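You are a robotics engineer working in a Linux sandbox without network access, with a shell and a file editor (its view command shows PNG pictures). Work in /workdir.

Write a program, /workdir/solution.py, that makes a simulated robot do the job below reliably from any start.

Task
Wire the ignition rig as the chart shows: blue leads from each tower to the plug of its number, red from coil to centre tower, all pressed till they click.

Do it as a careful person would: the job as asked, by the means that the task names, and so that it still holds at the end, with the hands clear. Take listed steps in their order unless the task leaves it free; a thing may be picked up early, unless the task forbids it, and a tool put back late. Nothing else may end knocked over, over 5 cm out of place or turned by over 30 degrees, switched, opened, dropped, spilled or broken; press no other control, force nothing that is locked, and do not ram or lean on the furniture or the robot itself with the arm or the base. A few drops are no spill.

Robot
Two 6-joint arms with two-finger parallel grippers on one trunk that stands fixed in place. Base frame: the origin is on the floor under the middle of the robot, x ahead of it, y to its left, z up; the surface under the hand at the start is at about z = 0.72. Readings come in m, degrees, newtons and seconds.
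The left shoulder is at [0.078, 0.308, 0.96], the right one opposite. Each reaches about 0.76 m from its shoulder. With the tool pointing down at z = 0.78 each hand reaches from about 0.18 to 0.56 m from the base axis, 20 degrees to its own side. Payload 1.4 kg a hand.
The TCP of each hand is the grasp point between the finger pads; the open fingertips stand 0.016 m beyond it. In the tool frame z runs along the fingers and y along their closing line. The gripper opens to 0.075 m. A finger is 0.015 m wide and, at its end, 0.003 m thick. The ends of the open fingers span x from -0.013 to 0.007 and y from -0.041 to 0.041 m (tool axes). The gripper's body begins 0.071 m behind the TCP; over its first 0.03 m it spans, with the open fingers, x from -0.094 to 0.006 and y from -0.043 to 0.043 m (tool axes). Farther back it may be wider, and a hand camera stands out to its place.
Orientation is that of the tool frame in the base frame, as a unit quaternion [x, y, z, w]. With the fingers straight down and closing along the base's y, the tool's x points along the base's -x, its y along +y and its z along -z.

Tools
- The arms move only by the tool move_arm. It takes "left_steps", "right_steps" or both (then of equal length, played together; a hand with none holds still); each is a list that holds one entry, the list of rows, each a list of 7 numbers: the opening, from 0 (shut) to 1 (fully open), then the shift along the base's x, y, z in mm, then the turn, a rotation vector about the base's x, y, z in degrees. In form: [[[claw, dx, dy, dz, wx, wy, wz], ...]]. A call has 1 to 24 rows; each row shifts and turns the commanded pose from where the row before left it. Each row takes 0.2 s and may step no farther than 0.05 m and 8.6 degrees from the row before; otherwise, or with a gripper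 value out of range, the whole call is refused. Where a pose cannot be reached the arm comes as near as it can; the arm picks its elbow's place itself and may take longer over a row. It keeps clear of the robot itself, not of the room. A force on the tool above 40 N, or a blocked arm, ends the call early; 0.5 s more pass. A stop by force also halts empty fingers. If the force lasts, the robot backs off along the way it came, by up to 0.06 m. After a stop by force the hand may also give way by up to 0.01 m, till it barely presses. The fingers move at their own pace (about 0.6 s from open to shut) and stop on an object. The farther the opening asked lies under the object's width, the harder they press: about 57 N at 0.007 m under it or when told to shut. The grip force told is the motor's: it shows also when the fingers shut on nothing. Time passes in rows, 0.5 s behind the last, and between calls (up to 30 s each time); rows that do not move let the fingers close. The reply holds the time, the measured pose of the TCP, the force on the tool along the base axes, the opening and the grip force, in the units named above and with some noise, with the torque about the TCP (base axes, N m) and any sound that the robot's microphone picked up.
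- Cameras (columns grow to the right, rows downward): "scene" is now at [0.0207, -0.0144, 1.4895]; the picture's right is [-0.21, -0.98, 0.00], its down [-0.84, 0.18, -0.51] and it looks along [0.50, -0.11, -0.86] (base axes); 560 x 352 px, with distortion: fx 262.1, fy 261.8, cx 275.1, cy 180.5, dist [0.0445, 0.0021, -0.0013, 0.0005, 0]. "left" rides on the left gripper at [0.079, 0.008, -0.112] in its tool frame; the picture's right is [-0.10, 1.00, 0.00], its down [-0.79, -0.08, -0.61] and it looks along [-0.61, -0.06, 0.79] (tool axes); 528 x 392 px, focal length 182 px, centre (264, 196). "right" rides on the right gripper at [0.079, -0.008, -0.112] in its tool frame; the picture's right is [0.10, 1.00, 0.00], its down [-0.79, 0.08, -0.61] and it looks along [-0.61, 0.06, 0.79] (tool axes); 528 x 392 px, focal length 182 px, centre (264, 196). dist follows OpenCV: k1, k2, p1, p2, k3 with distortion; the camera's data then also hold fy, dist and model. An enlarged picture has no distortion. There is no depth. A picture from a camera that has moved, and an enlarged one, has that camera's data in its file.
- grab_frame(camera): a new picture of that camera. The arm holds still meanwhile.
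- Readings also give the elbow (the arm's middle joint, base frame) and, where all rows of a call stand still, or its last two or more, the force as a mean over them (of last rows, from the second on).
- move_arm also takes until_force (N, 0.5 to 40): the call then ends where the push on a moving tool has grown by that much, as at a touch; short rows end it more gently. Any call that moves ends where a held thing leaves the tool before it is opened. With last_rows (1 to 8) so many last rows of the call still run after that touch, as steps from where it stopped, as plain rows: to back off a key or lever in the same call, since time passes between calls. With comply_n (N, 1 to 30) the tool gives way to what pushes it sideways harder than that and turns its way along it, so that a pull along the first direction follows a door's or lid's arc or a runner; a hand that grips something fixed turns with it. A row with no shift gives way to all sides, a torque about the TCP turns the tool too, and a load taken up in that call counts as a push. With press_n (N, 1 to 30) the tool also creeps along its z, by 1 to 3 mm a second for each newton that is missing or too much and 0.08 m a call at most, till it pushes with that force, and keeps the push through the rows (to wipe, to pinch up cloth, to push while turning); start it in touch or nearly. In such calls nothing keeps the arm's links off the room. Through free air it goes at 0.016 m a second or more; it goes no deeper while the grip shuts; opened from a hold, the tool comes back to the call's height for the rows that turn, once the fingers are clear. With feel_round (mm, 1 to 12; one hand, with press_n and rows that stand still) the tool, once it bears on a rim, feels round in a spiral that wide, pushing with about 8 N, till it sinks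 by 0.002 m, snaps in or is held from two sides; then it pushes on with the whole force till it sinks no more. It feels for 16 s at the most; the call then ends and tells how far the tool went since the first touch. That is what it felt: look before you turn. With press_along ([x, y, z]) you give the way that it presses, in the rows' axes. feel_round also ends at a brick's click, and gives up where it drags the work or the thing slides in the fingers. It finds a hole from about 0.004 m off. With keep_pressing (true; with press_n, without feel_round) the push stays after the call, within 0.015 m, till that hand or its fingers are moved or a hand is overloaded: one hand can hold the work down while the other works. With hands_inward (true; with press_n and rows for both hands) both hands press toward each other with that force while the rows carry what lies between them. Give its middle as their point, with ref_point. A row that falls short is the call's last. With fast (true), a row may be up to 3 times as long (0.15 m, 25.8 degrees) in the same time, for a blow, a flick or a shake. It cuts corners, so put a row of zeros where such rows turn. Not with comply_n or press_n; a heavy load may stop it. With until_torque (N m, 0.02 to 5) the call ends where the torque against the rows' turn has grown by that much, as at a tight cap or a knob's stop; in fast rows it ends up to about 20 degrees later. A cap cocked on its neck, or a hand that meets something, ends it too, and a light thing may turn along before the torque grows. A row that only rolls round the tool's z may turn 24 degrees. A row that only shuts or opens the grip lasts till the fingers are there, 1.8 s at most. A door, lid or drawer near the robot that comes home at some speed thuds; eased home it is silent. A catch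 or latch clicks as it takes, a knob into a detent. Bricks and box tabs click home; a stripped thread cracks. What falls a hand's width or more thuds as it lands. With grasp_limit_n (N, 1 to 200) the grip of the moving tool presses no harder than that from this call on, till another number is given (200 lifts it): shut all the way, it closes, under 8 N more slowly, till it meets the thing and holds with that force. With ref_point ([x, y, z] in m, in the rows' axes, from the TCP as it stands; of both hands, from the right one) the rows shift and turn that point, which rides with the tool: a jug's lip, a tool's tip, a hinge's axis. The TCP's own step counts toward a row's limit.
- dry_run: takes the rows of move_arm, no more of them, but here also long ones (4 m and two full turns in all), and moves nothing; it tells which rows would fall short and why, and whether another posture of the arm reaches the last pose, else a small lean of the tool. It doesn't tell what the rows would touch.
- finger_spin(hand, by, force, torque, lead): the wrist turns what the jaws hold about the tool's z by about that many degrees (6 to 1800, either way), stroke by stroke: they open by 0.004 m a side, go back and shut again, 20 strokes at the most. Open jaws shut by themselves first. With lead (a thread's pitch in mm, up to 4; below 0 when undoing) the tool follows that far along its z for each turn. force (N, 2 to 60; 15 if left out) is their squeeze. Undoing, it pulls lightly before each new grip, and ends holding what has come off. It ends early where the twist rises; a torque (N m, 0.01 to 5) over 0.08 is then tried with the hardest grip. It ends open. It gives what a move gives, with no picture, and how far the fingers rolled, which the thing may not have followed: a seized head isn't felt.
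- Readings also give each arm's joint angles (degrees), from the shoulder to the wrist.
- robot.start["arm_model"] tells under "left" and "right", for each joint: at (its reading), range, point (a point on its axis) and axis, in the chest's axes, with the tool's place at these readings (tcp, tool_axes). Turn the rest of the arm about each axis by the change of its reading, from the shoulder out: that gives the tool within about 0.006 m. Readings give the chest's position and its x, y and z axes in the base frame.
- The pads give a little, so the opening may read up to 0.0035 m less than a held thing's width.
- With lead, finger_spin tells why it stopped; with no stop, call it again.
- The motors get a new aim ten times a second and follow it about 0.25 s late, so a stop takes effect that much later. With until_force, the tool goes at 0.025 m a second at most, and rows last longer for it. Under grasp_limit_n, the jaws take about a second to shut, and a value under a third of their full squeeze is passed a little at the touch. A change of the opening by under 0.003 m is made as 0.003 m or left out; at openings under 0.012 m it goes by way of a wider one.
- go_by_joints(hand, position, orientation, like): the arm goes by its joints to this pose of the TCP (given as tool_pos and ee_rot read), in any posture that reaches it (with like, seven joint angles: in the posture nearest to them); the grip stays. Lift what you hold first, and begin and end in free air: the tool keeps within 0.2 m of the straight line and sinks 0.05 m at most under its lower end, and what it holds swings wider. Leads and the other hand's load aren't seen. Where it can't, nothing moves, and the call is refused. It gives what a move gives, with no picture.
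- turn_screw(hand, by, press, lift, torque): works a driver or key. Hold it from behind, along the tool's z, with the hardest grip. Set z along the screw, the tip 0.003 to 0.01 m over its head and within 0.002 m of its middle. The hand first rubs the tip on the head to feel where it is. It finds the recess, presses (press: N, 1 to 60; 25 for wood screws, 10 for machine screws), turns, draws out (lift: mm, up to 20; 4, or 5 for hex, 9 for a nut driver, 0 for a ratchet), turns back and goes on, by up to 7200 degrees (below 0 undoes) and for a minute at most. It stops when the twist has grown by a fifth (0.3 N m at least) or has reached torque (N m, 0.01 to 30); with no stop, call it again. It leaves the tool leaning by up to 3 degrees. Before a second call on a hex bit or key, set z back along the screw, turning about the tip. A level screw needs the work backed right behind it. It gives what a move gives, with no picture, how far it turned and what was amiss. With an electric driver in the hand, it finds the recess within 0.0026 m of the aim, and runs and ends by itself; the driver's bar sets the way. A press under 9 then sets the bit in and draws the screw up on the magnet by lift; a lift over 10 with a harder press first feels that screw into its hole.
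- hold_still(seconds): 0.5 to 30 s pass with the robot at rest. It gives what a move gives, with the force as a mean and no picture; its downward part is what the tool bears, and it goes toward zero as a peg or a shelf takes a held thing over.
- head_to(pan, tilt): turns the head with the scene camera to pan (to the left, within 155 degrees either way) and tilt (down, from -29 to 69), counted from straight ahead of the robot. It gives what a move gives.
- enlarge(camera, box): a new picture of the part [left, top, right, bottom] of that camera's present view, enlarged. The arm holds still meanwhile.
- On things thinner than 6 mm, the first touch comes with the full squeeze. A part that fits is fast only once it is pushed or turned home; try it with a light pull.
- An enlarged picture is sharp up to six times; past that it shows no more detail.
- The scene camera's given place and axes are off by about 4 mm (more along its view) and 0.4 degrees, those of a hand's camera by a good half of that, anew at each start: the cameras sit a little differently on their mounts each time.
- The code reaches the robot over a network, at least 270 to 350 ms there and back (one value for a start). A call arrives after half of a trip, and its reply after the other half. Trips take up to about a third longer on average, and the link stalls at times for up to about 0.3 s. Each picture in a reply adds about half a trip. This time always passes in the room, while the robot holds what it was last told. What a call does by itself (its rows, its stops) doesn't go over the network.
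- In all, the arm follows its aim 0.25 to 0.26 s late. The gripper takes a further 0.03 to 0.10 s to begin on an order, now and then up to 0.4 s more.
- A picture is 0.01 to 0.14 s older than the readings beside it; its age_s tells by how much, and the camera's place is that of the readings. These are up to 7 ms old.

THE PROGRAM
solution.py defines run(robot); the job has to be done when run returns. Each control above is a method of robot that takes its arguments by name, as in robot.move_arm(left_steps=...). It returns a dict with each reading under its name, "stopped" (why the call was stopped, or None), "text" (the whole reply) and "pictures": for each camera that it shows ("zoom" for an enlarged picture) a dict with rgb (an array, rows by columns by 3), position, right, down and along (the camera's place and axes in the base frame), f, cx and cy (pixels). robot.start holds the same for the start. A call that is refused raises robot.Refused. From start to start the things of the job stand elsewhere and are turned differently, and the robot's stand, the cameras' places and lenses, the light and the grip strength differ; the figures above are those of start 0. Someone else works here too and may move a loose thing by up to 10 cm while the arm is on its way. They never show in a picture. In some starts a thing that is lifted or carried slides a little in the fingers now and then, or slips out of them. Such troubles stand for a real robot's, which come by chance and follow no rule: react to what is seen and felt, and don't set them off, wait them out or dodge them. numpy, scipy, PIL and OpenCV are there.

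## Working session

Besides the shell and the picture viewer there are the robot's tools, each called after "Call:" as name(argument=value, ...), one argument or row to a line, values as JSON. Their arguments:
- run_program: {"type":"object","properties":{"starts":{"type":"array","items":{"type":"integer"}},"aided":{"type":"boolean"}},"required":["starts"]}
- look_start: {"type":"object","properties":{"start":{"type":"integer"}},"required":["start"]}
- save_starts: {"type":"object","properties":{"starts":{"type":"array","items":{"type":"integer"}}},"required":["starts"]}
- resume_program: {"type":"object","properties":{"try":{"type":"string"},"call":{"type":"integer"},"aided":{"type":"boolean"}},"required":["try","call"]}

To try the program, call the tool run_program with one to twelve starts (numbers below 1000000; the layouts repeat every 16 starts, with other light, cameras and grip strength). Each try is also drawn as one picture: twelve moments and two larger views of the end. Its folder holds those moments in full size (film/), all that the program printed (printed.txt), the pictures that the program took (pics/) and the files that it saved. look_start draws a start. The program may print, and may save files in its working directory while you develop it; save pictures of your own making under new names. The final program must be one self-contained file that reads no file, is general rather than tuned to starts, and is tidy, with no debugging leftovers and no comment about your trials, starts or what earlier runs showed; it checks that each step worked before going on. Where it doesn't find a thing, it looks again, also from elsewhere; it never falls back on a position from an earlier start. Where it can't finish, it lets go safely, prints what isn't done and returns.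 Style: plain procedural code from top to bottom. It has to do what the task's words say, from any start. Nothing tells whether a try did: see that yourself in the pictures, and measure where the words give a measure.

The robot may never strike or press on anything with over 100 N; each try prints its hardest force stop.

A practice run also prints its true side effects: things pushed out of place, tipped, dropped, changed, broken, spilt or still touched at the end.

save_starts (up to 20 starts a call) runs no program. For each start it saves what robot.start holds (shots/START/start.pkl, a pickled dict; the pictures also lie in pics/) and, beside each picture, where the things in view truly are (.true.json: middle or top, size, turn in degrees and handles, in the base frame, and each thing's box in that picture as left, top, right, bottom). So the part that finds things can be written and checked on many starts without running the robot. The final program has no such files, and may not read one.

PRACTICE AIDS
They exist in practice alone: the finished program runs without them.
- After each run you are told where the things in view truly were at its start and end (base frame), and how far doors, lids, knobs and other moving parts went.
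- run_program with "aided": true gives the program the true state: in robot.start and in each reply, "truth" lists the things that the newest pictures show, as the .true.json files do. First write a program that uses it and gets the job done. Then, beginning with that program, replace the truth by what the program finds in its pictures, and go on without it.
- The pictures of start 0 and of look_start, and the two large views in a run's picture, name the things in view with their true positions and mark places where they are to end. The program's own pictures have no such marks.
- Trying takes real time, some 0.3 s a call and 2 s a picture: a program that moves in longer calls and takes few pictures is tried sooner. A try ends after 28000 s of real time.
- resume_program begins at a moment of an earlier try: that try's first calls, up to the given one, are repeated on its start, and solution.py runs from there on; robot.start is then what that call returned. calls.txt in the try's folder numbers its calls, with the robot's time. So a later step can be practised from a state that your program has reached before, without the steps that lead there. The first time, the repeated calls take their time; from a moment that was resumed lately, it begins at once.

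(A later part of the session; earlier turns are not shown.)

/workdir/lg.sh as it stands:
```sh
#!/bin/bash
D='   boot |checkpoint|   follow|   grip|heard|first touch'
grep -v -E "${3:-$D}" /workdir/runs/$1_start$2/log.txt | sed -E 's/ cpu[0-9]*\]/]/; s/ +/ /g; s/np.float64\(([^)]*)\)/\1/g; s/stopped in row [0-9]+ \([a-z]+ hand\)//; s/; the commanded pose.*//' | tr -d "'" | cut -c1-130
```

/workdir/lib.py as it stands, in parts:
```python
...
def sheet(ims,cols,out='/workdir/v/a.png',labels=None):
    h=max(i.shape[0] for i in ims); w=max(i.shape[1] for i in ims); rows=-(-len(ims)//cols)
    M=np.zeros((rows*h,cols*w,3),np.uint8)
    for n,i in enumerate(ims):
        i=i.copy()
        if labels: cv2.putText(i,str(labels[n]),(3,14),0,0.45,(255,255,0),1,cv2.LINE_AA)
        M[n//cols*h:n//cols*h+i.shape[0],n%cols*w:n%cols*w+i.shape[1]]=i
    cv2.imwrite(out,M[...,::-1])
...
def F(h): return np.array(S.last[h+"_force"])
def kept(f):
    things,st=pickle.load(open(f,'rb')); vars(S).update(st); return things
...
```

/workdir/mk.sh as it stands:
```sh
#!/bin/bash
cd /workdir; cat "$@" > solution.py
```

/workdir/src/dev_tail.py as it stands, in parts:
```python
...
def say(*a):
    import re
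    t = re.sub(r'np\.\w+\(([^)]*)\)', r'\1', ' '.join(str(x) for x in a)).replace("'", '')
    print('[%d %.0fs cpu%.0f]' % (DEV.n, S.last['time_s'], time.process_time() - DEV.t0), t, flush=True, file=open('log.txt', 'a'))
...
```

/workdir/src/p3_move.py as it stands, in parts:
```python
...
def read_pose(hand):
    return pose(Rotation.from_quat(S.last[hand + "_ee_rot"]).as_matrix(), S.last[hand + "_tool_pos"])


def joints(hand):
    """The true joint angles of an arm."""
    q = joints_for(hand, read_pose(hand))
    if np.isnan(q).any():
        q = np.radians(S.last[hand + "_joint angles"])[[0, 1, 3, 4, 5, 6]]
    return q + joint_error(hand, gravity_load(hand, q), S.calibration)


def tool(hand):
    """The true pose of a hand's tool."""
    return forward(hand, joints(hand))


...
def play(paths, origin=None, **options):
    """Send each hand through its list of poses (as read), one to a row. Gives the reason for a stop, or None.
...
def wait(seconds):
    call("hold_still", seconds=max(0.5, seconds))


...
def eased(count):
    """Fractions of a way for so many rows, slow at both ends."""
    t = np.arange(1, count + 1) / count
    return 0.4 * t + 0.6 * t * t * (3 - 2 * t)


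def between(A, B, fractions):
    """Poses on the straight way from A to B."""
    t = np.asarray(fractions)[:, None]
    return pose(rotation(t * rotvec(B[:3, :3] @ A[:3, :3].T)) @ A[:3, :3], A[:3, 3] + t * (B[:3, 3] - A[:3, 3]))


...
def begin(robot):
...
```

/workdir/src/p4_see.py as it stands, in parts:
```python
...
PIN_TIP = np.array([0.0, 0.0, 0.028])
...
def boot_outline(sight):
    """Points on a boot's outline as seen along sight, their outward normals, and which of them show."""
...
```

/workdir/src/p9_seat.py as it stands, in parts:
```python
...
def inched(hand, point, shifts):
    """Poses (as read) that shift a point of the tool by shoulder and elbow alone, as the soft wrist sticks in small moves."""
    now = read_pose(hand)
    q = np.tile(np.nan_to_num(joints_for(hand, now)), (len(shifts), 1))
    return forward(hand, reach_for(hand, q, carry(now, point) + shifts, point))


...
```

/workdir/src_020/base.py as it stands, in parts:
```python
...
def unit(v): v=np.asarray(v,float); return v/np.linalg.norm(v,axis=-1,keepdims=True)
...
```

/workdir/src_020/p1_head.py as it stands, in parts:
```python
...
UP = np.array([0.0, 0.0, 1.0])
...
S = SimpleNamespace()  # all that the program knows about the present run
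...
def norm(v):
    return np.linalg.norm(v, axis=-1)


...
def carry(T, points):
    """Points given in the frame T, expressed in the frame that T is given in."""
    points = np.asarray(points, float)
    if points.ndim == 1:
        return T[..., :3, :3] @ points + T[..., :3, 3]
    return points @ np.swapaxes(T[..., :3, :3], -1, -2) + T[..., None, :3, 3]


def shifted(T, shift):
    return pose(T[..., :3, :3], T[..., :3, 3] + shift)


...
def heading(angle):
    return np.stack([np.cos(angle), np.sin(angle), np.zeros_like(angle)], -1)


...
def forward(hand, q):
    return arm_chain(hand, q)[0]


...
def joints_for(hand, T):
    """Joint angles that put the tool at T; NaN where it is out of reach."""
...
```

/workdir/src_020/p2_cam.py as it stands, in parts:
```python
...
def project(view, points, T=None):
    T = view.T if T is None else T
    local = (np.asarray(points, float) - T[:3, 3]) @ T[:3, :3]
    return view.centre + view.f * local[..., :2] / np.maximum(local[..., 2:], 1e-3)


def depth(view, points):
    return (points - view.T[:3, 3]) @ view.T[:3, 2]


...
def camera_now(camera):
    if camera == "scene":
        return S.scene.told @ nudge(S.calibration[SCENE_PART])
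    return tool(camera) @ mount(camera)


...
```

View /workdir/runs/023_start1/film.png

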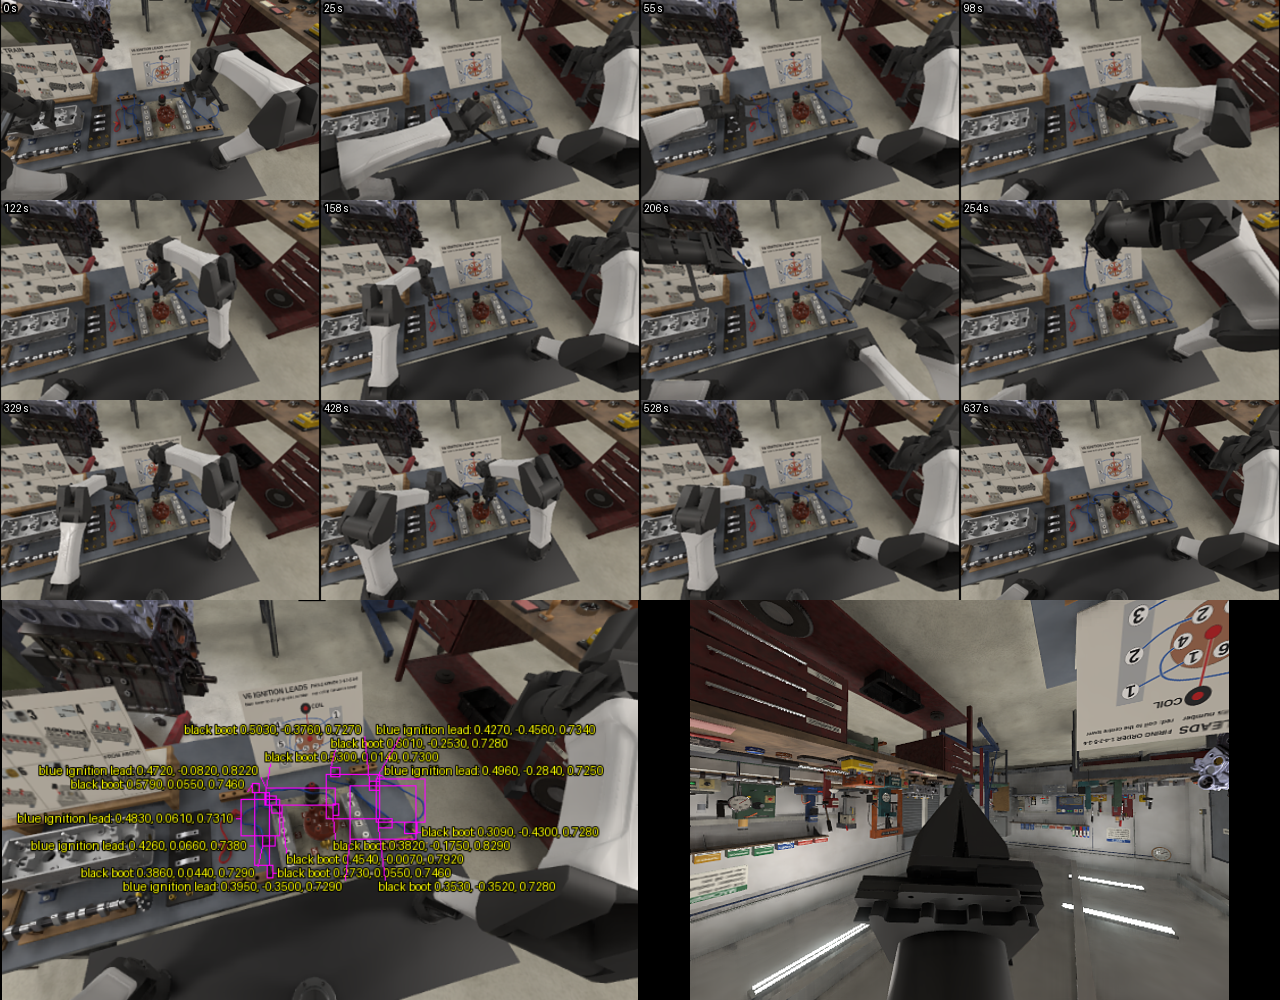

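```bash
cd /workdir && cat t39.py; ls runs/023_start1 | grep keep | tr '\n' ' '
```

```text
from lib import *
ims=[];lab=[]
for a in sys.argv[1:]:
    r,s,n=a.split(':')
    f=glob.glob(f'runs/{r}_start{s}/keep_{int(n):04d}_*.pkl')[0]
    V=kept(f)[0]
    for v in (V if isinstance(V,list) else [V]):
        ims.append((255*(cv2.resize(v.rgb,(480,356))/255.)**0.6).astype(np.uint8)); lab.append(a+v.camera)
sheet(ims,4,labels=lab)
keep_0150_air.pkl keep_0157_hand.pkl keep_0159_pin.pkl keep_0161_pin.pkl keep_0163_pin.pkl keep_0165_pin.pkl keep_0167_pin.pkl keep_0169_pin.pkl keep_0171_pin.pkl keep_0175_hand.pkl keep_0177_pin.pkl keep_0179_pin.pkl keep_0181_pin.pkl keep_0183_pin.pkl keep_0185_pin.pkl keep_0187_pin.pkl keep_0189_pin.pkl keep_0191_pin.pkl keep_0195_hand.pkl keep_0197_pin.pkl keep_0199_pin.pkl keep_0201_pin.pkl keep_0203_pin.pkl keep_0205_pin.pkl keep_0207_pin.pkl keep_0209_pin.pkl keep_0211_pin.pkl keep_0213_pin.pkl keep_0217_hand.pkl keep_0220_hand.pkl keep_0222_pin.pkl keep_0224_pin.pkl keep_0226_pin.pkl keep_0228_pin.pkl keep_0230_pin.pkl keep_0232_pin.pkl keep_0234_pin.pkl keep_0236_pin.pkl keep_0238_pin.pkl keep_0240_pin.pkl keep_0242_pin.pkl keep_0244_pin.pkl keep_0246_pin.pkl keep_0250_hand.pkl keep_0253_pin.pkl keep_0255_pin.pkl keep_0257_pin.pkl keep_0259_pin.pkl keep_0261_pin.pkl keep_0263_pin.pkl keep_0265_pin.pkl keep_0267_pin.pkl keep_0269_pin.pkl keep_0271_pin.pkl keep_0283_hand.pkl keep_0287_hand.pkl keep_0291_hand.pkl keep_0295_hand.pkl keep_0305_hand.pkl keep_0308_pin.pkl keep_0310_pin.pkl keep_0312_pin.pkl keep_0314_pin.pkl keep_0316_pin.pkl keep_0318_pin.pkl keep_0320_pin.pkl keep_0323_hand.pkl keep_0325_pin.pkl keep_0327_pin.pkl keep_0329_pin.pkl keep_0331_pin.pkl keep_0333_pin.pkl keep_0335_pin.pkl keep_0337_pin.pkl keep_0339_pin.pkl keep_0342_hand.pkl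 keep_0345_pin.pkl keep_0347_pin.pkl keep_0349_pin.pkl keep_0351_pin.pkl keep_0353_pin.pkl keep_0355_pin.pkl keep_0357_pin.pkl keep_0359_pin.pkl keep_0361_pin.pkl keep_0363_pin.pkl keep_0365_pin.pkl keep_0367_pin.pkl keep_0369_pin.pkl keep_0371_pin.pkl keep_0375_hand.pkl keep_0378_hand.pkl keep_0380_pin.pkl keep_0382_pin.pkl keep_0384_pin.pkl keep_0386_pin.pkl keep_0388_pin.pkl keep_0390_pin.pkl keep_0392_pin.pkl keep_0394_pin.pkl keep_0396_pin.pkl keep_0407_hand.pkl keep_0409_hand.pkl keep_0411_hand.pkl keep_0413_hand.pkl keep_0415_hand.pkl keep_0417_hand.pkl keep_0431_hand.pkl keep_0433_hand.pkl keep_0435_hand.pkl keep_0437_hand.pkl keep_0439_hand.pkl keep_0441_hand.pkl 
```

```bash
cd /workdir && cat > t42.py <<'E'
from lib import *
ims=[];lab=[]
r,s=sys.argv[1:3]
for n in sys.argv[3:]:
    f=glob.glob(f'runs/{r}_start{s}/keep_{int(n):04d}_pin.pkl')[0]
    v,B,hole=kept(f)
    c=project(v,(hole+carry(B,PIN_TIP))/2+[0,0,.004]); size=320; k=size/(2*0.02*v.f/depth(v,hole))
    M=np.array([[k,0,size/2-k*c[0]],[0,k,size/2-k*c[1]]])
    im=cv2.warpAffine(v.rgb,M,(size,size),flags=cv2.INTER_CUBIC); im=(255*(im/255.)**0.7).astype(np.uint8)
    a=np.linspace(0,2*np.pi,24,endpoint=False)
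    pts,nr,sh=boot_outline(unit(B[:3,3]-v.T[:3,3])@B[:3,:3])
    for P,cl in ((hole+0.0039*heading(a),(255,0,0)),(hole+0.00905*heading(a),(255,0,0)),(carry(B,pts[sh]),(0,255,0))):
        for p in project(v,P):
            u=M@np.r_[p,1]; cv2.circle(im,(int(u[0]*8),int(u[1]*8)),7,cl,-1,cv2.LINE_AA,3)
    ims.append(im); lab.append(n+' '+str(((carry(B,PIN_TIP)-hole)*1000).round(1))+' %.0f'%np.degrees(np.arccos(-B[2,2])))
sheet(ims,4,labels=lab)
E
python3 t42.py 023 1 167 169 171 187 189 191 211 213 244 246 269 271 318 320 337 339
```

```text
(no output)
```

View /workdir/v/a.png

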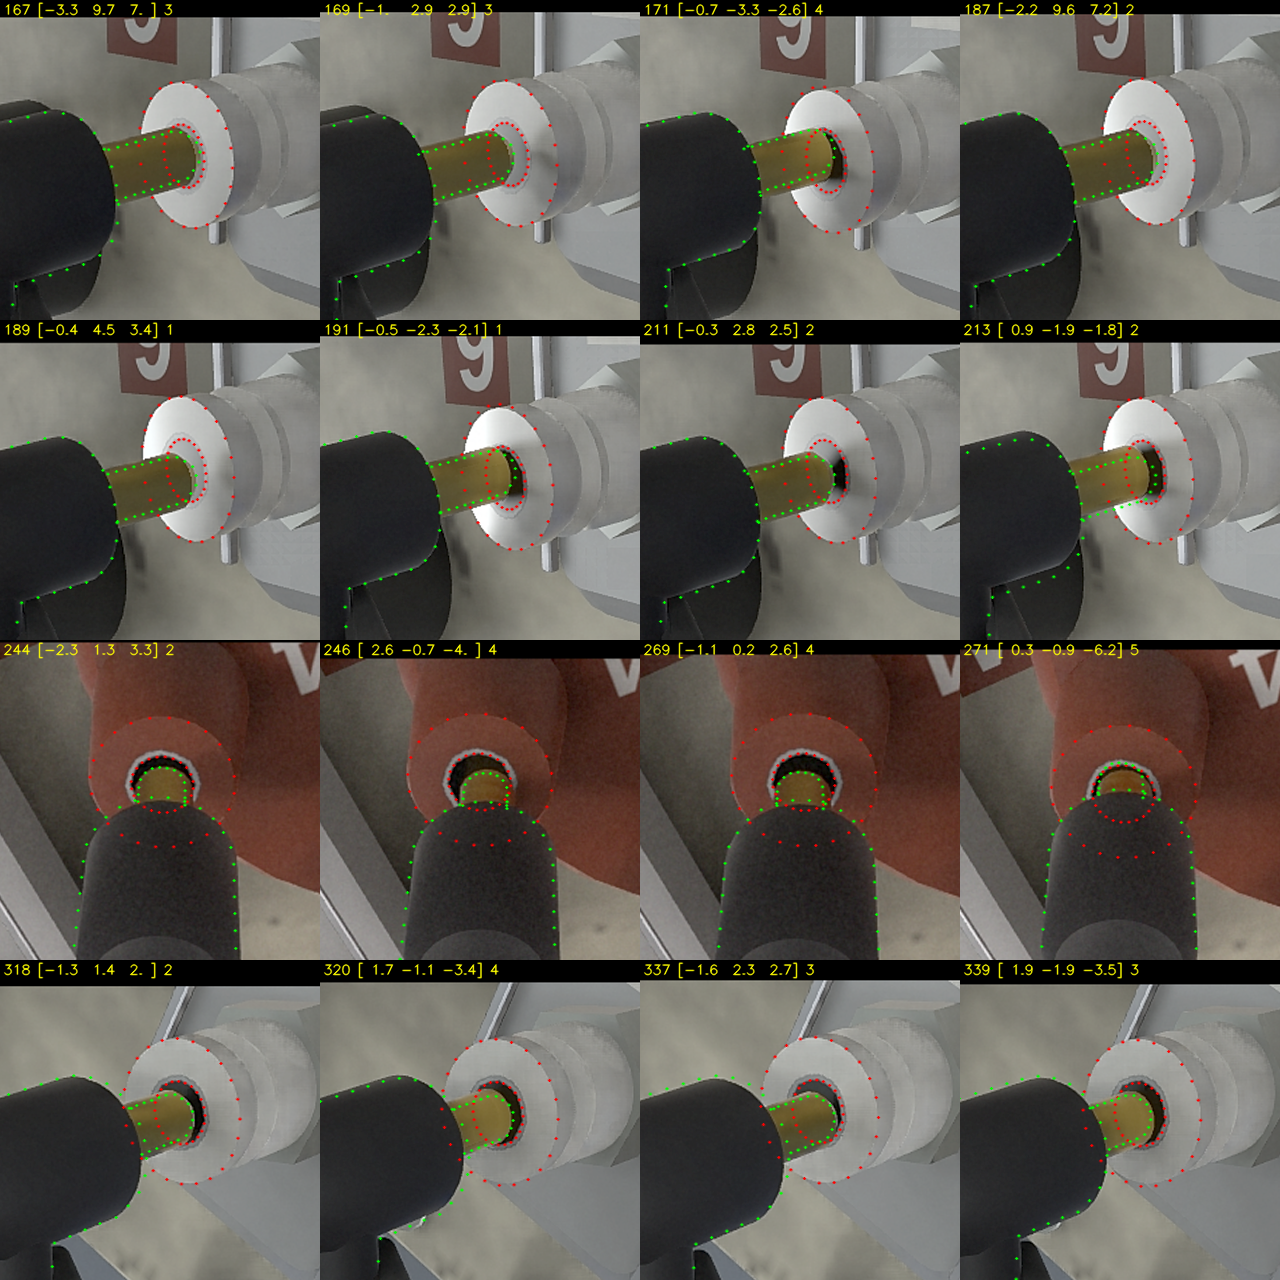

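```bash
cd /workdir && python3 t42.py 023 1 230 232 234 236 238 240 242 244 357 359 361 363 365 367 369 371; cat > t43.py <<'E'
from lib import *
r,s=sys.argv[1:3]; last=None
for n in sys.argv[3:]:
    f=glob.glob(f'runs/{r}_start{s}/keep_{int(n):04d}_pin.pkl')[0]
    v,B,hole=kept(f); h=v.camera
    if last is None: pt=carry(S.held[h],PIN_TIP); h0=hole
    q=np.degrees(joints(h)); 
    print(n,'read',((carry(tool(h),pt)-h0)*1000).round(1),'hole',((hole-h0)*1000).round(1),'tip in hand',((carry(S.held[h],PIN_TIP)-pt)*1000).round(1),'dq',(q-(q if last is None else last)).round(2),F(h).round())
    last=q
print(q)
E
python3 t43.py 023 1 222 224 226 228 230 232 234 236 238 240 242 244 246;  python3 t43.py 023 1 345 347 349 351 353 355 357 359 361 363 365 367 369 371
```

```text
222 read [ 2.5 -2.8 24.5] hole [0. 0. 0.] tip in hand [0. 0. 0.] dq [0. 0. 0. 0. 0. 0.] [-1. -0.  3.]
224 read [-2.5  0.9 19.4] hole [0.2 0.3 0. ] tip in hand [0.7 0.8 0.2] dq [ 1.09  0.27  0.83 -0.5   0.39 -0.08] [ 0. -0.  2.]
226 read [-4.4  2.  14.7] hole [0.  0.3 0. ] tip in hand [0.9 0.6 0.3] dq [ 0.23  0.87 -0.02 -0.08 -0.11 -0.06] [-5. -2.  0.]
228 read [-5.3  1.3 10.7] hole [0.5 0.  0. ] tip in hand [-0.1  1.2 -0.1] dq [-0.06  0.67  0.06 -0.17 -0.   -0.04] [-7. -2. -0.]
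230 read [-3.7  0.9  6.7] hole [ 0.5 -1.   0. ] tip in hand [0.6 0.9 0.2] dq [-0.08  1.23 -0.73  0.12  0.1  -0.13] [-6. -2. -1.]
232 read [-2.1 -1.4  1.7] hole [ 0.7 -1.5  0. ] tip in hand [0.1 0.4 0.1] dq [-0.46  1.07 -0.28 -0.25  0.    0.06] [-7. -2.  0.]
234 read [ 0.6 -1.7  2.3] hole [ 0.7 -1.3  0. ] tip in hand [ 0.1  0.8 -0. ] dq [-0.18  0.16 -0.41 -0.01  0.03  0.01] [-7. -1.  0.]
236 read [ 0.8 -1.8  2.3] hole [ 0.7 -1.3  0. ] tip in hand [0.3 0.1 0.1] dq [-0.01  0.04 -0.06  0.02 -0.   -0.01] [-4. -0.  0.]
238 read [2.6 0.6 2.7] hole [0.2 0.  0. ] tip in hand [-0.8  1.1 -0.3] dq [ 0.26  0.36 -0.62  0.13 -0.01  0.03] [1. 0. 1.]
240 read [-5.2  0.2  2.1] hole [0.5 0.5 0. ] tip in hand [0.6 0.7 0.2] dq [ 0.38 -0.86  1.45  0.01  0.03 -0.04] [ 7.  2. -1.]
242 read [-3.   0.7  3.8] hole [0.5 0.  0. ] tip in hand [0.5 0.1 0.2] dq [ 0.01 -0.2  -0.18 -0.12  0.08  0.07] [ 5.  1. -0.]
244 read [-1.5 -0.3  3.4] hole [ 1. -1.  0.] tip in hand [0.1 0.6 0. ] dq [-0.14  0.22 -0.22 -0.04  0.16 -0.01] [-6. -3. -2.]
246 read [ 2.7 -2.5 -3.9] hole [ 0.2 -1.3  0. ] tip in hand [0.1 0.6 0. ] dq [-0.73  2.71 -2.05  0.8  -0.26  0.  ] [-5. -0.  9.]
[17.9416 26.5733 99.1747 51.4082 99.4948 48.6329]
345 read [-1.5  0.4 22.7] hole [0. 0. 0.] tip in hand [0. 0. 0.] dq [0. 0. 0. 0. 0. 0.] [-1.  2. -3.]
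347 read [-3.5  3.8 18.8] hole [1.7 2.  0. ] tip in hand [-0.2  1.2 -0.2] dq [-0.31 -0.01  0.96 -0.49  0.01  0.25] [ 6. -3. -2.]
349 read [-2.8  4.8 17.3] hole [1.  2.3 0. ] tip in hand [ 0.2  1.1 -0. ] dq [-0.13  0.03  0.39 -0.57  0.09  0.28] [-8.  2.  2.]
351 read [-3.2  4.9 13.5] hole [1.2 2.5 0. ] tip in hand [-0.7  0.7 -0.4] dq [ 0.01  0.65 -0.33  0.16  0.01 -0.06] [-8.  2.  2.]
353 read [-2.5  5.1 10.9] hole [0.7 2.8 0. ] tip in hand [-0.1  1.4 -0.2] dq [-0.07  0.49 -0.2  -0.17 -0.07  0.03] [-8.  1.  2.]
355 read [-4.3  5.9  4.9] hole [0.7 2.8 0. ] tip in hand [-0.1  2.1 -0.2] dq [-0.01  0.74  0.04 -0.08  0.01  0.09] [-5.  1.  2.]
357 read [-1.7  3.8  5.3] hole [0.2 1.8 0. ] tip in hand [ 0.1  1.9 -0.1] dq [ 0.13  0.43 -0.9   0.2   0.02 -0.15] [-7.  2.  2.]
359 read [-0.7  1.9  3.4] hole [-0.5  1.   0. ] tip in hand [-0.2  1.4 -0.2] dq [ 0.14  0.56 -0.46 -0.24 -0.05  0.08] [-6.  3.  2.]
361 read [-0.4  0.8  3.2] hole [-0.7  1.   0. ] tip in hand [0.2 1.  0. ] dq [ 0.13  0.07 -0.05 -0.21  0.07  0.08] [-3.  0.  3.]
363 read [0.2 0.3 3.7] hole [-0.7  0.8  0. ] tip in hand [ 0.3  1.9 -0. ] dq [ 0.02 -0.02 -0.01 -0.17  0.    0.09] [-5.  2.  1.]
365 read [0.6 0.6 2.8] hole [-0.7  1.3  0. ] tip in hand [0.4 1.6 0. ] dq [-0.03  0.26 -0.39  0.37  0.02 -0.15] [-6.  1.  1.]
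367 read [-2.6  2.2  0.8] hole [0.  0.8 0. ] tip in hand [0.4 1.5 0.1] dq [-0.01 -0.26  0.9  -0.3   0.04 -0.02] [ 5. -2. -2.]
369 read [-2.5  2.2  2.9] hole [0.7 0.8 0. ] tip in hand [ 0.   1.  -0.1] dq [-0.02 -0.33  0.12  0.04 -0.02  0.04] [ 7. -3. -3.]
371 read [0.3 0.6 5.3] hole [0.5 1.3 0. ] tip in hand [-0.2  1.5 -0.2] dq [ 0.05  0.07 -0.63  0.09 -0.01  0.  ] [-4.  1. -2.]
[22.4784 45.9992 90.5974 13.306  55.5068 57.8279]
```

View /workdir/v/a.png

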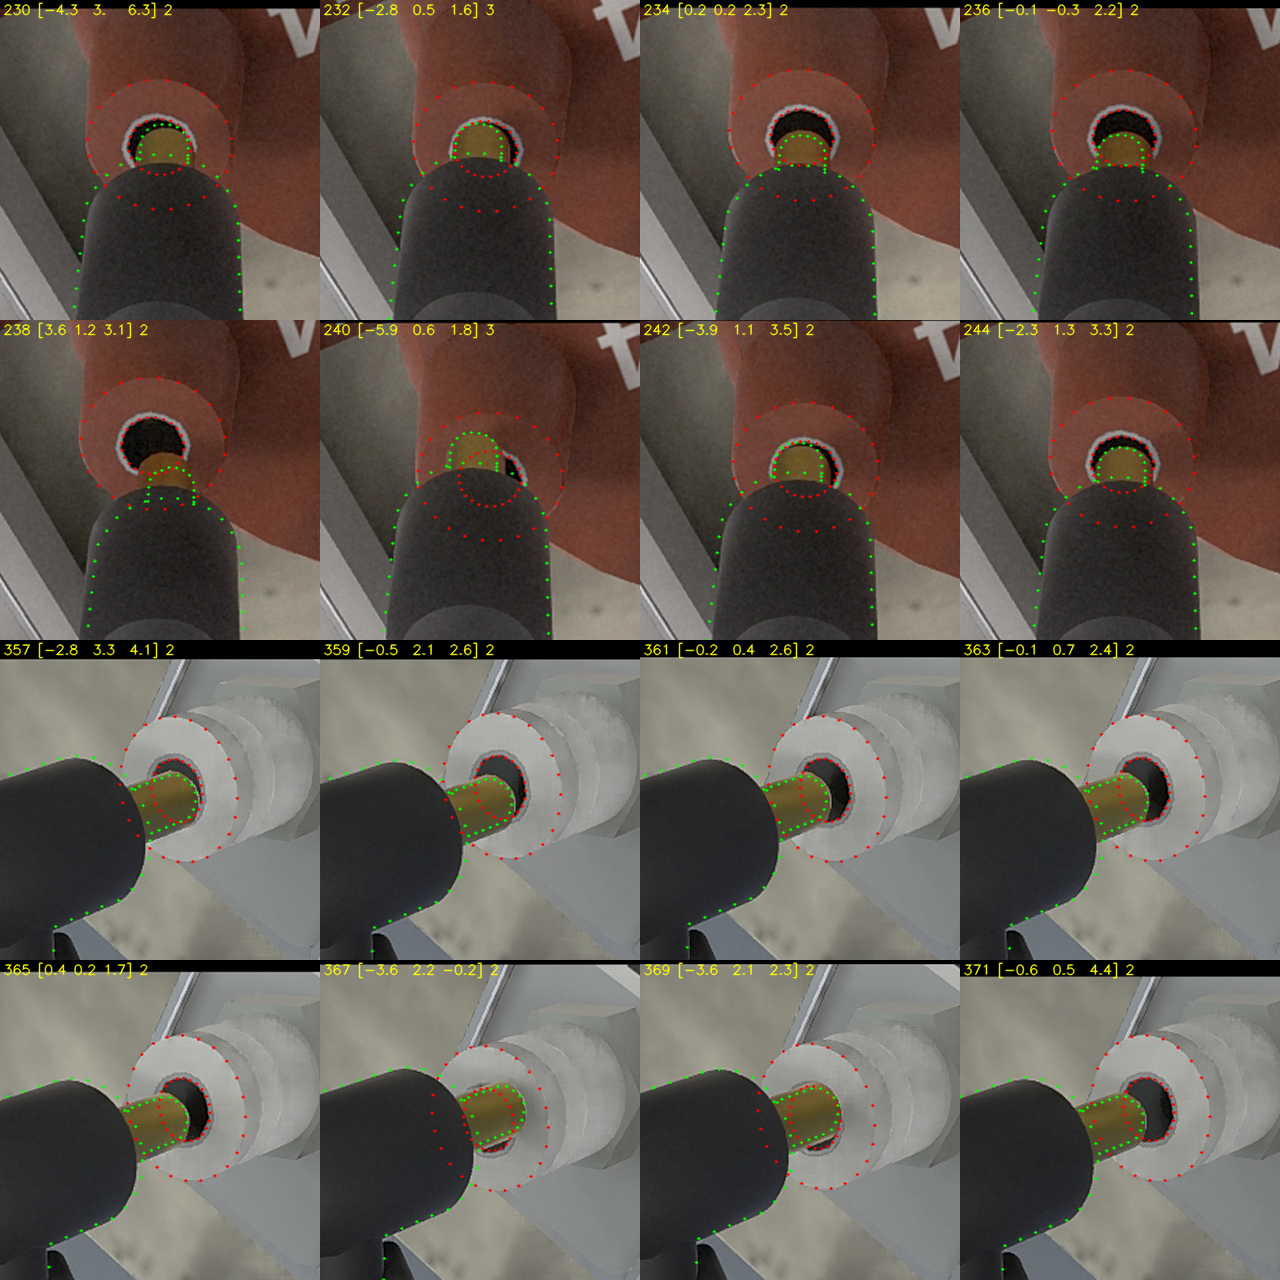

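```bash
cd /workdir && sed -n '232,242p' runs/023_start1/calls.txt | cut -c1-260; cat > t44.py <<'E'
from lib import *
r,s=sys.argv[1:3]; prev=None
fs=sorted(glob.glob(f'runs/{r}_start{s}/keep_*_pin.pkl'))
for f in fs:
    n=int(f.split('keep_')[1][:4])
    if not int(sys.argv[3])<=n<=int(sys.argv[4]): continue
    v,B,hole=kept(f); h=v.camera
    q=joints_for(h,read_pose(h))
    if prev and prev[0]==n-2: print(n,'cmd',np.degrees(prev[2])[:3].round(2),'got',np.degrees(q-prev[1]).round(2),F(h).round(), np.array(S.last[h+'_torque']).round(2))
    else: print()
    point=carry(S.held[h],PIN_TIP); offset=carry(tool(h),point)-hole
    way=camera_now(h)[:3,3]-carry(tool(h),point); way/=way[2]; miss=norm(offset-offset[2]*way)
    height = max(offset[2] - 0.004, 0.002) if miss < 0.003 or offset[2] > 0.009 else max(offset[2], 0.004)
    sh=height * UP + min(height, 0.008) * (way - UP) - offset
    prev=(n,q,joints_for(h,inched(h,point,sh[None])[0])-q)
E
python3 t44.py 023 1 222 269;python3 t44.py 023 1 345 394
```

```text
232 394.5 s enlarge
233 395.8 s move_arm
234 396.1 s enlarge
235 397.4 s move_arm
236 397.7 s enlarge
237 399.0 s move_arm
238 399.3 s enlarge
239 400.8 s move_arm
240 401.1 s enlarge
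241 402.4 s move_arm
242 402.8 s enlarge

224 cmd [1.21 0.24 0.67] got [ 1.09  0.27  0.84 -0.5   0.39 -0.08] [ 0. -0.  2.] [ 0.11  0.11 -0.06]
226 cmd [ 0.2   0.76 -0.06] got [ 0.23  0.86 -0.01 -0.07 -0.11 -0.06] [-5. -2.  0.] [ 0.06  0.01 -0.05]
228 cmd [-0.09  0.98 -0.37] got [-0.06  0.67  0.06 -0.16 -0.   -0.04] [-7. -2. -0.] [ 0.03  0.02 -0.06]
230 cmd [-0.14  1.1  -0.56] got [-0.08  1.22 -0.73  0.13  0.1  -0.14] [-6. -2. -1.] [ 0.07  0.04 -0.07]
232 cmd [-0.54  1.2  -0.72] got [-0.46  1.07 -0.28 -0.25  0.    0.06] [-7. -2.  0.] [ 0.06  0.04 -0.04]
234 cmd [-0.08  0.13 -0.3 ] got [-0.18  0.16 -0.41 -0.01  0.03  0.01] [-7. -1.  0.] [ 0.07  0.04 -0.03]
236 cmd [ 0.13 -0.07  0.17] got [-0.01  0.04 -0.06  0.02 -0.   -0.01] [-4. -0.  0.] [ 0.03  0.03 -0.02]
238 cmd [ 0.19 -0.03  0.09] got [ 0.26  0.35 -0.62  0.13 -0.01  0.03] [1. 0. 1.] [ 0.1  -0.02 -0.05]
240 cmd [ 0.33 -0.91  1.13] got [ 0.38 -0.85  1.45  0.01  0.03 -0.04] [ 7.  2. -1.] [ 0.11  0.01 -0.01]
242 cmd [-0.12 -0.02 -0.57] got [ 0.01 -0.2  -0.18 -0.12  0.08  0.07] [ 5.  1. -0.] [0.09 0.03 0.02]
244 cmd [-0.23  0.67 -0.62] got [-0.14  0.22 -0.22 -0.04  0.16 -0.01] [-6. -3. -2.] [ 0.05  0.08 -0.03]
246 cmd [-0.17  0.41 -0.28] got [-0.73  2.7  -2.05  0.81 -0.25 -0.  ] [-5. -0.  9.] [ 0.1   0.04 -0.05]

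255 cmd [0.95 0.55 0.23] got [ 0.92  0.44 -0.01 -0.17 -0.09 -0.04] [-5. -2. -1.] [-0.02 -0.03 -0.1 ]
257 cmd [0.35 0.59 0.18] got [ 0.3   0.5   0.23 -0.04 -0.04 -0.01] [-1. -1.  2.] [-0.05  0.02  0.02]
259 cmd [-0.08  0.97 -0.36] got [-0.    0.88 -0.17 -0.15  0.02 -0.07] [-6. -2.  0.] [-0.04 -0.04 -0.02]
261 cmd [-0.02  0.88 -0.23] got [-0.08  0.63 -0.1   0.06 -0.16 -0.06] [-6. -3. -0.] [-0.05 -0.02 -0.04]
263 cmd [-0.3   1.18 -0.69] got [-0.23  1.32 -0.72  0.02  0.11  0.07] [-6. -1. -2.] [-0.06 -0.01 -0.05]
265 cmd [-0.49  0.86 -0.55] got [-0.38  1.23 -0.94  0.    0.05  0.01] [-7. -1. -0.] [-0.02 -0.04 -0.03]
267 cmd [ 0.03 -1.03  1.01] got [-0.06 -0.44  0.67  0.02 -0.04 -0.04] [ 6.  3. -1.] [-0.01 -0.03 -0.08]
269 cmd [-0.05  0.09 -0.27] got [-0.05  0.11 -0.41  0.14 -0.03 -0.06] [-2. -0. -2.] [-0.04 -0.05 -0.1 ]

347 cmd [-0.27 -0.08  0.98] got [-0.31 -0.01  0.97 -0.48  0.01  0.25] [ 6. -3. -2.] [ 0.05  0.09 -0.04]
349 cmd [-0.16  0.61 -0.17] got [-0.13  0.03  0.39 -0.57  0.09  0.28] [-8.  2.  2.] [ 0.    0.07 -0.06]
351 cmd [-0.07  0.52 -0.03] got [ 0.01  0.65 -0.33  0.16  0.01 -0.06] [-8.  2.  2.] [ 0.03  0.08 -0.04]
353 cmd [-0.03  0.53 -0.03] got [-0.07  0.49 -0.2  -0.17 -0.07  0.03] [-8.  1.  2.] [-0.08 -0.03 -0.07]
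355 cmd [ 0.05  0.7  -0.34] got [-0.01  0.74  0.05 -0.08  0.    0.09] [-5.  1.  2.] [ 0.04  0.07 -0.06]
357 cmd [ 0.16  0.52 -0.96] got [ 0.13  0.43 -0.9   0.2   0.02 -0.15] [-7.  2.  2.] [ 0.03  0.04 -0.06]
359 cmd [ 0.19  0.74 -0.81] got [ 0.14  0.56 -0.46 -0.24 -0.05  0.08] [-6.  3.  2.] [ 0.    0.05 -0.09]
361 cmd [ 0.15  0.11 -0.07] got [ 0.13  0.07 -0.05 -0.21  0.07  0.08] [-3.  0.  3.] [ 0.04  0.08 -0.11]
363 cmd [-0.03 -0.07  0.24] got [ 0.02 -0.02 -0.01 -0.18  0.    0.09] [-5.  2.  1.] [-0.03 -0.06 -0.05]
365 cmd [ 0.01 -0.08  0.23] got [-0.03  0.26 -0.39  0.38  0.02 -0.15] [-6.  1.  1.] [ 0.   -0.02 -0.06]
367 cmd [-0.02 -0.29  0.44] got [-0.01 -0.25  0.9  -0.3   0.04 -0.02] [ 5. -2. -2.] [ 0.04 -0.02 -0.05]
369 cmd [-0.03 -0.61  0.13] got [-0.02 -0.33  0.11  0.04 -0.02  0.04] [ 7. -3. -3.] [ 0.05  0.   -0.07]
371 cmd [ 0.02  0.4  -0.62] got [ 0.05  0.07 -0.64  0.08 -0.01  0.  ] [-4.  1. -2.] [ 0.   -0.06 -0.09]

382 cmd [-0.   -0.43  1.29] got [ 0.07 -0.06  1.41 -0.91  0.57  0.24] [ 5. -2. -2.] [ 0.07  0.09 -0.09]
384 cmd [ 0.05  0.76 -0.38] got [-0.02  0.32 -0.14 -0.02 -0.01  0.08] [-5.  3.  2.] [ 0.04  0.05 -0.12]
386 cmd [0.01 0.45 0.06] got [ 0.09  0.33 -0.11 -0.08  0.02  0.07] [-1.  0.  3.] [ 0.07  0.04 -0.12]
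388 cmd [-0.01  0.69 -0.27] got [ 0.01  0.78 -0.07  0.02  0.06  0.02] [-4.  2.  2.] [ 0.04  0.07 -0.08]
390 cmd [-0.11  0.52 -0.74] got [-0.02  0.4  -0.99  0.09  0.07 -0.05] [-6.  2.  3.] [ 0.02  0.   -0.06]
392 cmd [-0.01 -0.49  0.7 ] got [-0.06 -0.06  0.61 -0.15 -0.02  0.01] [ 3. -2. -1.] [-0.02  0.05 -0.06]
394 cmd [-0.21  1.11 -1.13] got [-0.3   0.81 -0.8   0.01 -0.1   0.01] [-6.  2.  2.] [ 0.08  0.1  -0.07]
```

```bash
cd /workdir && cat > src/e15.py <<'E'
def run(robot):
    begin(robot)
    h='right'
    q=np.radians([17.9,26.5,99.2,51.4,99.5,48.6]); T=shifted(forward(h,q),0.1*UP)
    play({h:between(read_pose(h),T,eased(20))})
    out=unit((T[:3,3]-[0.06,-0.3,0])*[1,1,0]); side=np.cross(UP,out); M=np.array([out,side,UP])
    wait(1); p0=read_pose(h)[:3,3]; q0=joints_for(h,read_pose(h)); tot=np.zeros(3)
    def rep(tag):
        say(tag,(tot*1000).round(1),((M@(read_pose(h)[:3,3]-p0)-tot)*1000).round(1),np.degrees(joints_for(h,read_pose(h))-q0).round(2),(M@F(h)).round())
    def go(rows,tag):
        nonlocal tot
        rows=np.array(rows,float)/1000
        play({h:inched(h,np.zeros(3),rows@M)}); tot=tot+rows[-1]; rep(tag)
    for i in range(4): go([[0,0,0]],'zero')
    for i in range(3): wait(0.5); rep('wait')
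    for d in (1,-1):
        for i in range(8): go([[d,0,0]],'one')
        for i in range(3): wait(0.5); rep('wait')
    for d in (1,-1):
        for i in range(6): go([[d*t,0,0] for t in (.2,.4,.6,.8,1)],'five')
    for d in (-1,1):
        for i in range(6): go([[0,0,d]],'z')
    for i in range(8):
        d=(-1)**(i//2)
        go([[d+a,0,0] for a in (3,-3,2,-2,1,-1,0)],'dither')
    for i in range(6):
        d=(-1)**(i//2)
        go([[d-3,0,6],[d-3,0,6],[d-2,0,4],[d-1,0,2],[d,0,0]],'hop')
E
./mk.sh src/p[1-9]_*.py src/dev_tail.py src/e15.py
```

```text
(no output)
```

Call:
run_program(
  starts=[1],
)

```text
start 1: the program ran to its end; ended at 104 s after 69 calls; force stops 0; side effects: none; picture: runs/024_start1/film.png
truly, at the start (base frame, m): blue ignition lead middle [0.426, 0.066, 0.738]; black boot middle [0.273, 0.055, 0.746], turned -90.0 degrees; black boot middle [0.579, 0.055, 0.746], turned 90.0 degrees; blue ignition lead middle [0.515, 0.145, 0.74]; black boot middle [0.364, 0.112, 0.728], turned -160.0 degrees; black boot middle [0.633, 0.112, 0.728], turned 65.0 degrees; blue ignition lead middle [0.483, 0.061, 0.731]; black boot middle [0.387, 0.044, 0.729], turned -121.0 degrees; black boot middle [0.53, 0.014, 0.73], turned 45.0 degrees; blue ignition lead middle [0.496, -0.284, 0.725]; black boot middle [0.353, -0.352, 0.728], turned 9.0 degrees; black boot middle [0.601, -0.253, 0.728], turned -84.0 degrees; blue ignition lead middle [0.427, -0.456, 0.734]; black boot middle [0.309, -0.43, 0.728], turned -61.0 degrees; blue ignition lead middle [0.395, -0.35, 0.729]; black boot middle [0.253, -0.434, 0.728], turned -49.0 degrees
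truly, at the end (base frame, m): blue ignition lead middle [0.426, 0.066, 0.738]; black boot middle [0.273, 0.055, 0.746], turned -90.0 degrees; black boot middle [0.579, 0.055, 0.746], turned 90.0 degrees; blue ignition lead middle [0.515, 0.145, 0.74]; black boot middle [0.364, 0.112, 0.728], turned -160.0 degrees; black boot middle [0.633, 0.112, 0.728], turned 65.0 degrees; blue ignition lead middle [0.483, 0.061, 0.731]; black boot middle [0.387, 0.044, 0.729], turned -121.0 degrees; black boot middle [0.53, 0.014, 0.73], turned 45.0 degrees; blue ignition lead middle [0.496, -0.284, 0.725]; black boot middle [0.353, -0.352, 0.728], turned 9.0 degrees; black boot middle [0.601, -0.253, 0.728], turned -84.0 degrees; blue ignition lead middle [0.427, -0.456, 0.734]; black boot middle [0.309, -0.43, 0.728], turned -61.0 degrees; black boot middle [0.503, -0.376, 0.727], turned -62.0 degrees; blue ignition lead middle [0.395, -0.35, 0.729]
```

```bash
cd /workdir && ./lg.sh 024 1 xxx
```

```text
[3 8s] zero [0. 0. 0.] [0. 0. 0.] [ 0.07 -0.03 0.04 -0.03 0.16 0.07] [-5. -1. -1.]
[4 9s] zero [0. 0. 0.] [ 0.1 -0. 0. ] [ 0.07 -0.01 0.01 -0.02 0.16 0.06] [-5. -0. -1.]
[5 10s] zero [0. 0. 0.] [ 0.1 -0. 0. ] [ 0.07 -0.01 0.01 -0.02 0.16 0.06] [-4. -1. -1.]
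[6 11s] zero [0. 0. 0.] [0.1 0.1 0. ] [ 0.08 -0. -0.01 -0.02 0.16 0.08] [-4. -0. -1.]
[7 12s] wait [0. 0. 0.] [ 0.1 -0.1 0.1] [ 0.05 -0.02 -0.01 -0. 0.16 0.05] [-4. -1. -1.]
[8 13s] wait [0. 0. 0.] [ 0.1 -0.1 0.1] [ 0.05 -0.02 -0.01 -0. 0.16 0.05] [-4. -1. -0.]
[9 15s] wait [0. 0. 0.] [ 0.1 -0.1 0.1] [ 0.05 -0.02 -0.01 -0. 0.16 0.05] [-4. -0. -0.]
[10 16s] one [1. 0. 0.] [ 0.3 -0. 0.7] [ 0.06 0.1 -0.32 0.03 0.13 0.04] [-7. 0. -3.]
[11 17s] one [2. 0. 0.] [ 0.6 -0.1 -0.2] [ 0.04 0.42 -0.55 -0.05 0.13 0.02] [-7. -1. -2.]
[12 18s] one [3. 0. 0.] [0.5 0.3 0.3] [ 0.07 0.56 -0.87 0.06 0.03 0.05] [-8. -1. -3.]
[13 19s] one [4. 0. 0.] [ 1.3 -0.4 0.8] [-0.03 0.74 -1.24 -0. 0.05 0.04] [-8. -0. -2.]
[14 20s] one [5. 0. 0.] [ 0.7 -0.3 1. ] [-0. 0.83 -1.41 0.08 0.05 0.07] [-3. -1. -0.]
[15 21s] one [6. 0. 0.] [ 0. -0.3 0.5] [-0.02 0.89 -1.39 -0.01 0.05 0.05] [-7. -1. -4.]
[16 22s] one [7. 0. 0.] [1.1 0.1 1.1] [ 0.04 1.22 -2. 0.12 0.02 0.1 ] [-6. -1. -2.]
[17 23s] one [8. 0. 0.] [0.5 0.1 1. ] [ 0.11 1.28 -2.07 0.11 0.2 0.19] [-7. -0. -3.]
[18 25s] wait [8. 0. 0.] [0.6 0.1 1. ] [ 0.12 1.31 -2.11 0.12 0.2 0.2 ] [-7. -0. -3.]
[19 26s] wait [8. 0. 0.] [0.7 0.1 1. ] [ 0.12 1.33 -2.14 0.13 0.2 0.2 ] [-7. -0. -2.]
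[20 27s] wait [8. 0. 0.] [0.8 0.1 1. ] [ 0.11 1.35 -2.17 0.14 0.2 0.2 ] [-6. -0. -2.]
[21 28s] one [7. 0. 0.] [ 0.9 -0.1 0.3] [ 0.05 1.23 -1.83 0.01 0.13 0.14] [4. 0. 2.]
[22 29s] one [6. 0. 0.] [ 1.1 0.3 -0.2] [ 0.14 1.22 -1.69 0.04 0.16 0.1 ] [7. 0. 1.]
[23 30s] one [5. 0. 0.] [ 0.2 0.1 -1.3] [ 0.09 1.03 -1.17 -0.05 0.13 0.07] [ 8. -1. 2.]
[24 32s] one [4. 0. 0.] [-0.1 0.2 -1.2] [ 0.11 0.87 -0.96 0.06 0.16 0.1 ] [ 8. -1. 1.]
[25 33s] one [3. 0. 0.] [ 0.4 0.4 -1.3] [ 0.19 0.84 -0.88 0.1 0.26 0.19] [ 6. -1. 2.]
[26 34s] one [2. 0. 0.] [ 1.1 0.5 -1.6] [ 0.24 0.84 -0.81 0.1 0.36 0.25] [ 8. -0. 2.]
[27 35s] one [1. 0. 0.] [-0.6 0.7 -1.7] [ 0.24 0.28 -0. -0.05 0.3 0.25] [ 7. -1. 3.]
[28 36s] one [0. 0. 0.] [-0.2 0.8 -1.8] [ 0.22 0.26 0.06 -0. 0.24 0.24] [7. 0. 2.]
[29 37s] wait [0. 0. 0.] [-0.2 0.8 -1.8] [ 0.22 0.26 0.06 -0. 0.24 0.24] [ 8. -1. 2.]
[30 38s] wait [0. 0. 0.] [ 0.1 0.5 -1.6] [ 0.21 0.21 0.07 -0.06 0.3 0.22] [ 7. -0. 1.]
[31 40s] wait [0. 0. 0.] [ 0.1 0.5 -1.6] [ 0.21 0.21 0.07 -0.06 0.3 0.22] [ 6. -0. 1.]
[32 42s] five [1. 0. 0.] [-0.6 1.1 -1. ] [ 0.33 0.19 -0.05 -0. 0.37 0.33] [-1. -2. -3.]
[33 44s] five [2. 0. 0.] [-0.7 1.1 -0.4] [ 0.32 0.26 -0.28 0. 0.33 0.31] [-5. -1. -3.]
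[34 46s] five [3. 0. 0.] [-0.1 1. 0.8] [ 0.32 0.36 -0.72 0.08 0.36 0.29] [-7. -1. -3.]
[35 47s] five [4. 0. 0.] [1.3 1.6 0.2] [ 0.4 0.77 -1.16 -0.03 0.33 0.35] [-8. -0. -2.]
[36 49s] five [5. 0. 0.] [1.4 1.5 0.4] [ 0.38 0.87 -1.36 -0.1 0.31 0.35] [-6. -1. -2.]
[37 51s] five [6. 0. 0.] [2.2 1.7 0.9] [ 0.44 1.35 -2.14 0.28 0.41 0.42] [-7. -1. -1.]
[38 53s] five [5. 0. 0.] [3. 1.6 0.9] [ 0.43 1.32 -2.1 0.26 0.41 0.41] [2. 0. 2.]
[39 55s] five [4. 0. 0.] [ 1.4 1.6 -0.9] [ 0.39 1.06 -1.3 0.07 0.3 0.37] [ 1. -0. -1.]
[40 57s] five [3. 0. 0.] [ 0.5 1.1 -2.1] [ 0.38 1. -0.93 0.14 0.47 0.38] [ 8. -0. 2.]
[41 58s] five [2. 0. 0.] [ 1.4 0.3 -1.2] [ 0.24 0.79 -0.84 0.09 0.43 0.37] [ 8. -0. 1.]
[42 60s] five [1. 0. 0.] [ 1.7 0.9 -1.5] [ 0.29 0.73 -0.68 0.1 0.38 0.43] [7. 1. 2.]
[43 62s] five [0. 0. 0.] [ 1. 0.9 -0.4] [ 0.33 0.23 -0.24 0.06 0.43 0.33] [8. 0. 1.]
[44 63s] z [ 0. 0. -1.] [1.8 0.7 1. ] [ 0.24 0.35 -0.51 0.13 0.34 0.37] [-4. 1. -2.]
[45 64s] z [ 0. 0. -2.] [1.5 0.9 1.5] [ 0.32 0.34 -0.37 0.09 0.44 0.45] [-1. -1. 2.]
[46 65s] z [ 0. 0. -3.] [0.6 0.6 1.3] [ 0.26 0.4 -0.17 0.07 0.41 0.42] [1. 0. 2.]
[47 66s] z [ 0. 0. -4.] [0.3 0.4 1.6] [ 0.25 0.47 -0.1 0.08 0.44 0.41] [-5. -0. -2.]
[48 67s] z [ 0. 0. -5.] [0.3 0.6 1.5] [ 0.29 0.65 -0.09 0.06 0.48 0.47] [-4. -0. -0.]
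[49 68s] z [ 0. 0. -6.] [0.4 0.6 1.6] [ 0.27 0.93 -0.26 0.21 0.44 0.44] [-5. -0. -1.]
[50 70s] z [ 0. 0. -5.] [0.7 0.5 0.9] [ 0.22 0.93 -0.33 0.2 0.35 0.41] [-8. -0. -2.]
[51 70s] z [ 0. 0. -4.] [ 0.6 0.9 -0. ] [ 0.31 0.83 -0.21 0.11 0.4 0.47] [-7. -2. -3.]
[52 72s] z [ 0. 0. -3.] [1.5 0.9 0.4] [ 0.29 0.85 -0.58 0.29 0.37 0.43] [-6. -1. -3.]
[53 73s] z [ 0. 0. -2.] [1.2 0. 0.1] [ 0.15 0.77 -0.62 0.4 0.37 0.44] [-1. 0. -2.]
[54 74s] z [ 0. 0. -1.] [-0.2 0.3 -1. ] [ 0.24 0.52 -0.24 0.34 0.47 0.42] [7. 0. 2.]
[55 75s] z [0. 0. 0.] [-0.3 0.9 -1.7] [ 0.32 0.49 -0.27 0.41 0.48 0.5 ] [4. 0. 0.]
[56 77s] dither [1. 0. 0.] [ 0.1 0.5 -0.6] [ 0.24 0.51 -0.57 0.36 0.41 0.39] [-0. 1. -0.]
[57 79s] dither [2. 0. 0.] [-1.1 0.2 -0.7] [ 0.19 0.46 -0.47 0.32 0.4 0.46] [ 3. -0. 0.]
[58 82s] dither [1. 0. 0.] [-1.1 0.1 0.2] [ 0.16 0.07 -0.14 0.21 0.37 0.42] [ 4. -0. 1.]
[59 84s] dither [0. 0. 0.] [-1.8 0.1 -0.5] [ 0.16 -0.17 0.36 0.11 0.4 0.43] [-0. 0. -1.]
[60 86s] dither [1. 0. 0.] [-2.2 0.3 -1.1] [ 0.2 -0.03 0.29 0.04 0.4 0.46] [ 3. 1. -1.]
[61 88s] dither [2. 0. 0.] [-2.3 0.9 -1.3] [0.3 0.17 0.06 0.07 0.41 0.45] [-3. 0. -3.]
[62 91s] dither [1. 0. 0.] [-2. 0.4 -1. ] [0.22 0.01 0.22 0.08 0.41 0.49] [-1. 0. -3.]
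[63 93s] dither [0. 0. 0.] [-2.4 0.4 -1.3] [ 0.23 -0.16 0.53 0.09 0.44 0.5 ] [ 4. -0. 0.]
[64 95s] hop [1. 0. 0.] [-1.3 1.4 1.1] [ 0.38 -0.22 0.03 0.08 0.4 0.36] [-8. -1. -3.]
[65 97s] hop [2. 0. 0.] [-0.5 1.1 1.5] [ 0.32 0.03 -0.42 0.12 0.37 0.43] [-7. -0. -2.]
[66 98s] hop [1. 0. 0.] [-2.6 1.3 1.3] [ 0.36 -0.53 0.42 0.01 0.41 0.48] [-7. -0. -2.]
[67 100s] hop [0. 0. 0.] [-2.3 1.2 1. ] [ 0.36 -0.55 0.52 0.09 0.44 0.5 ] [-5. 0. -3.]
[68 102s] hop [1. 0. 0.] [-2.6 1.1 2.4] [ 0.36 -0.64 0.31 0.13 0.47 0.47] [-5. -0. -0.]
[69 104s] hop [2. 0. 0.] [-3.1 1.4 0.5] [ 0.4 -0.26 0.23 0.09 0.44 0.53] [-8. -0. -2.]
```

```bash
cd /workdir; ls runs/023_start1/film | head -20; python3 t39.py 023:1:150 023:1:157 023:1:220 023:1:283 023:1:305 023:1:407 023:1:417 023:1:441
```

```text
00_0s.png
01_25s.png
02_55s.png
03_98s.png
04_122s.png
05_158s.png
06_206s.png
07_254s.png
08_329s.png
09_428s.png
10_528s.png
11_637s.png
```

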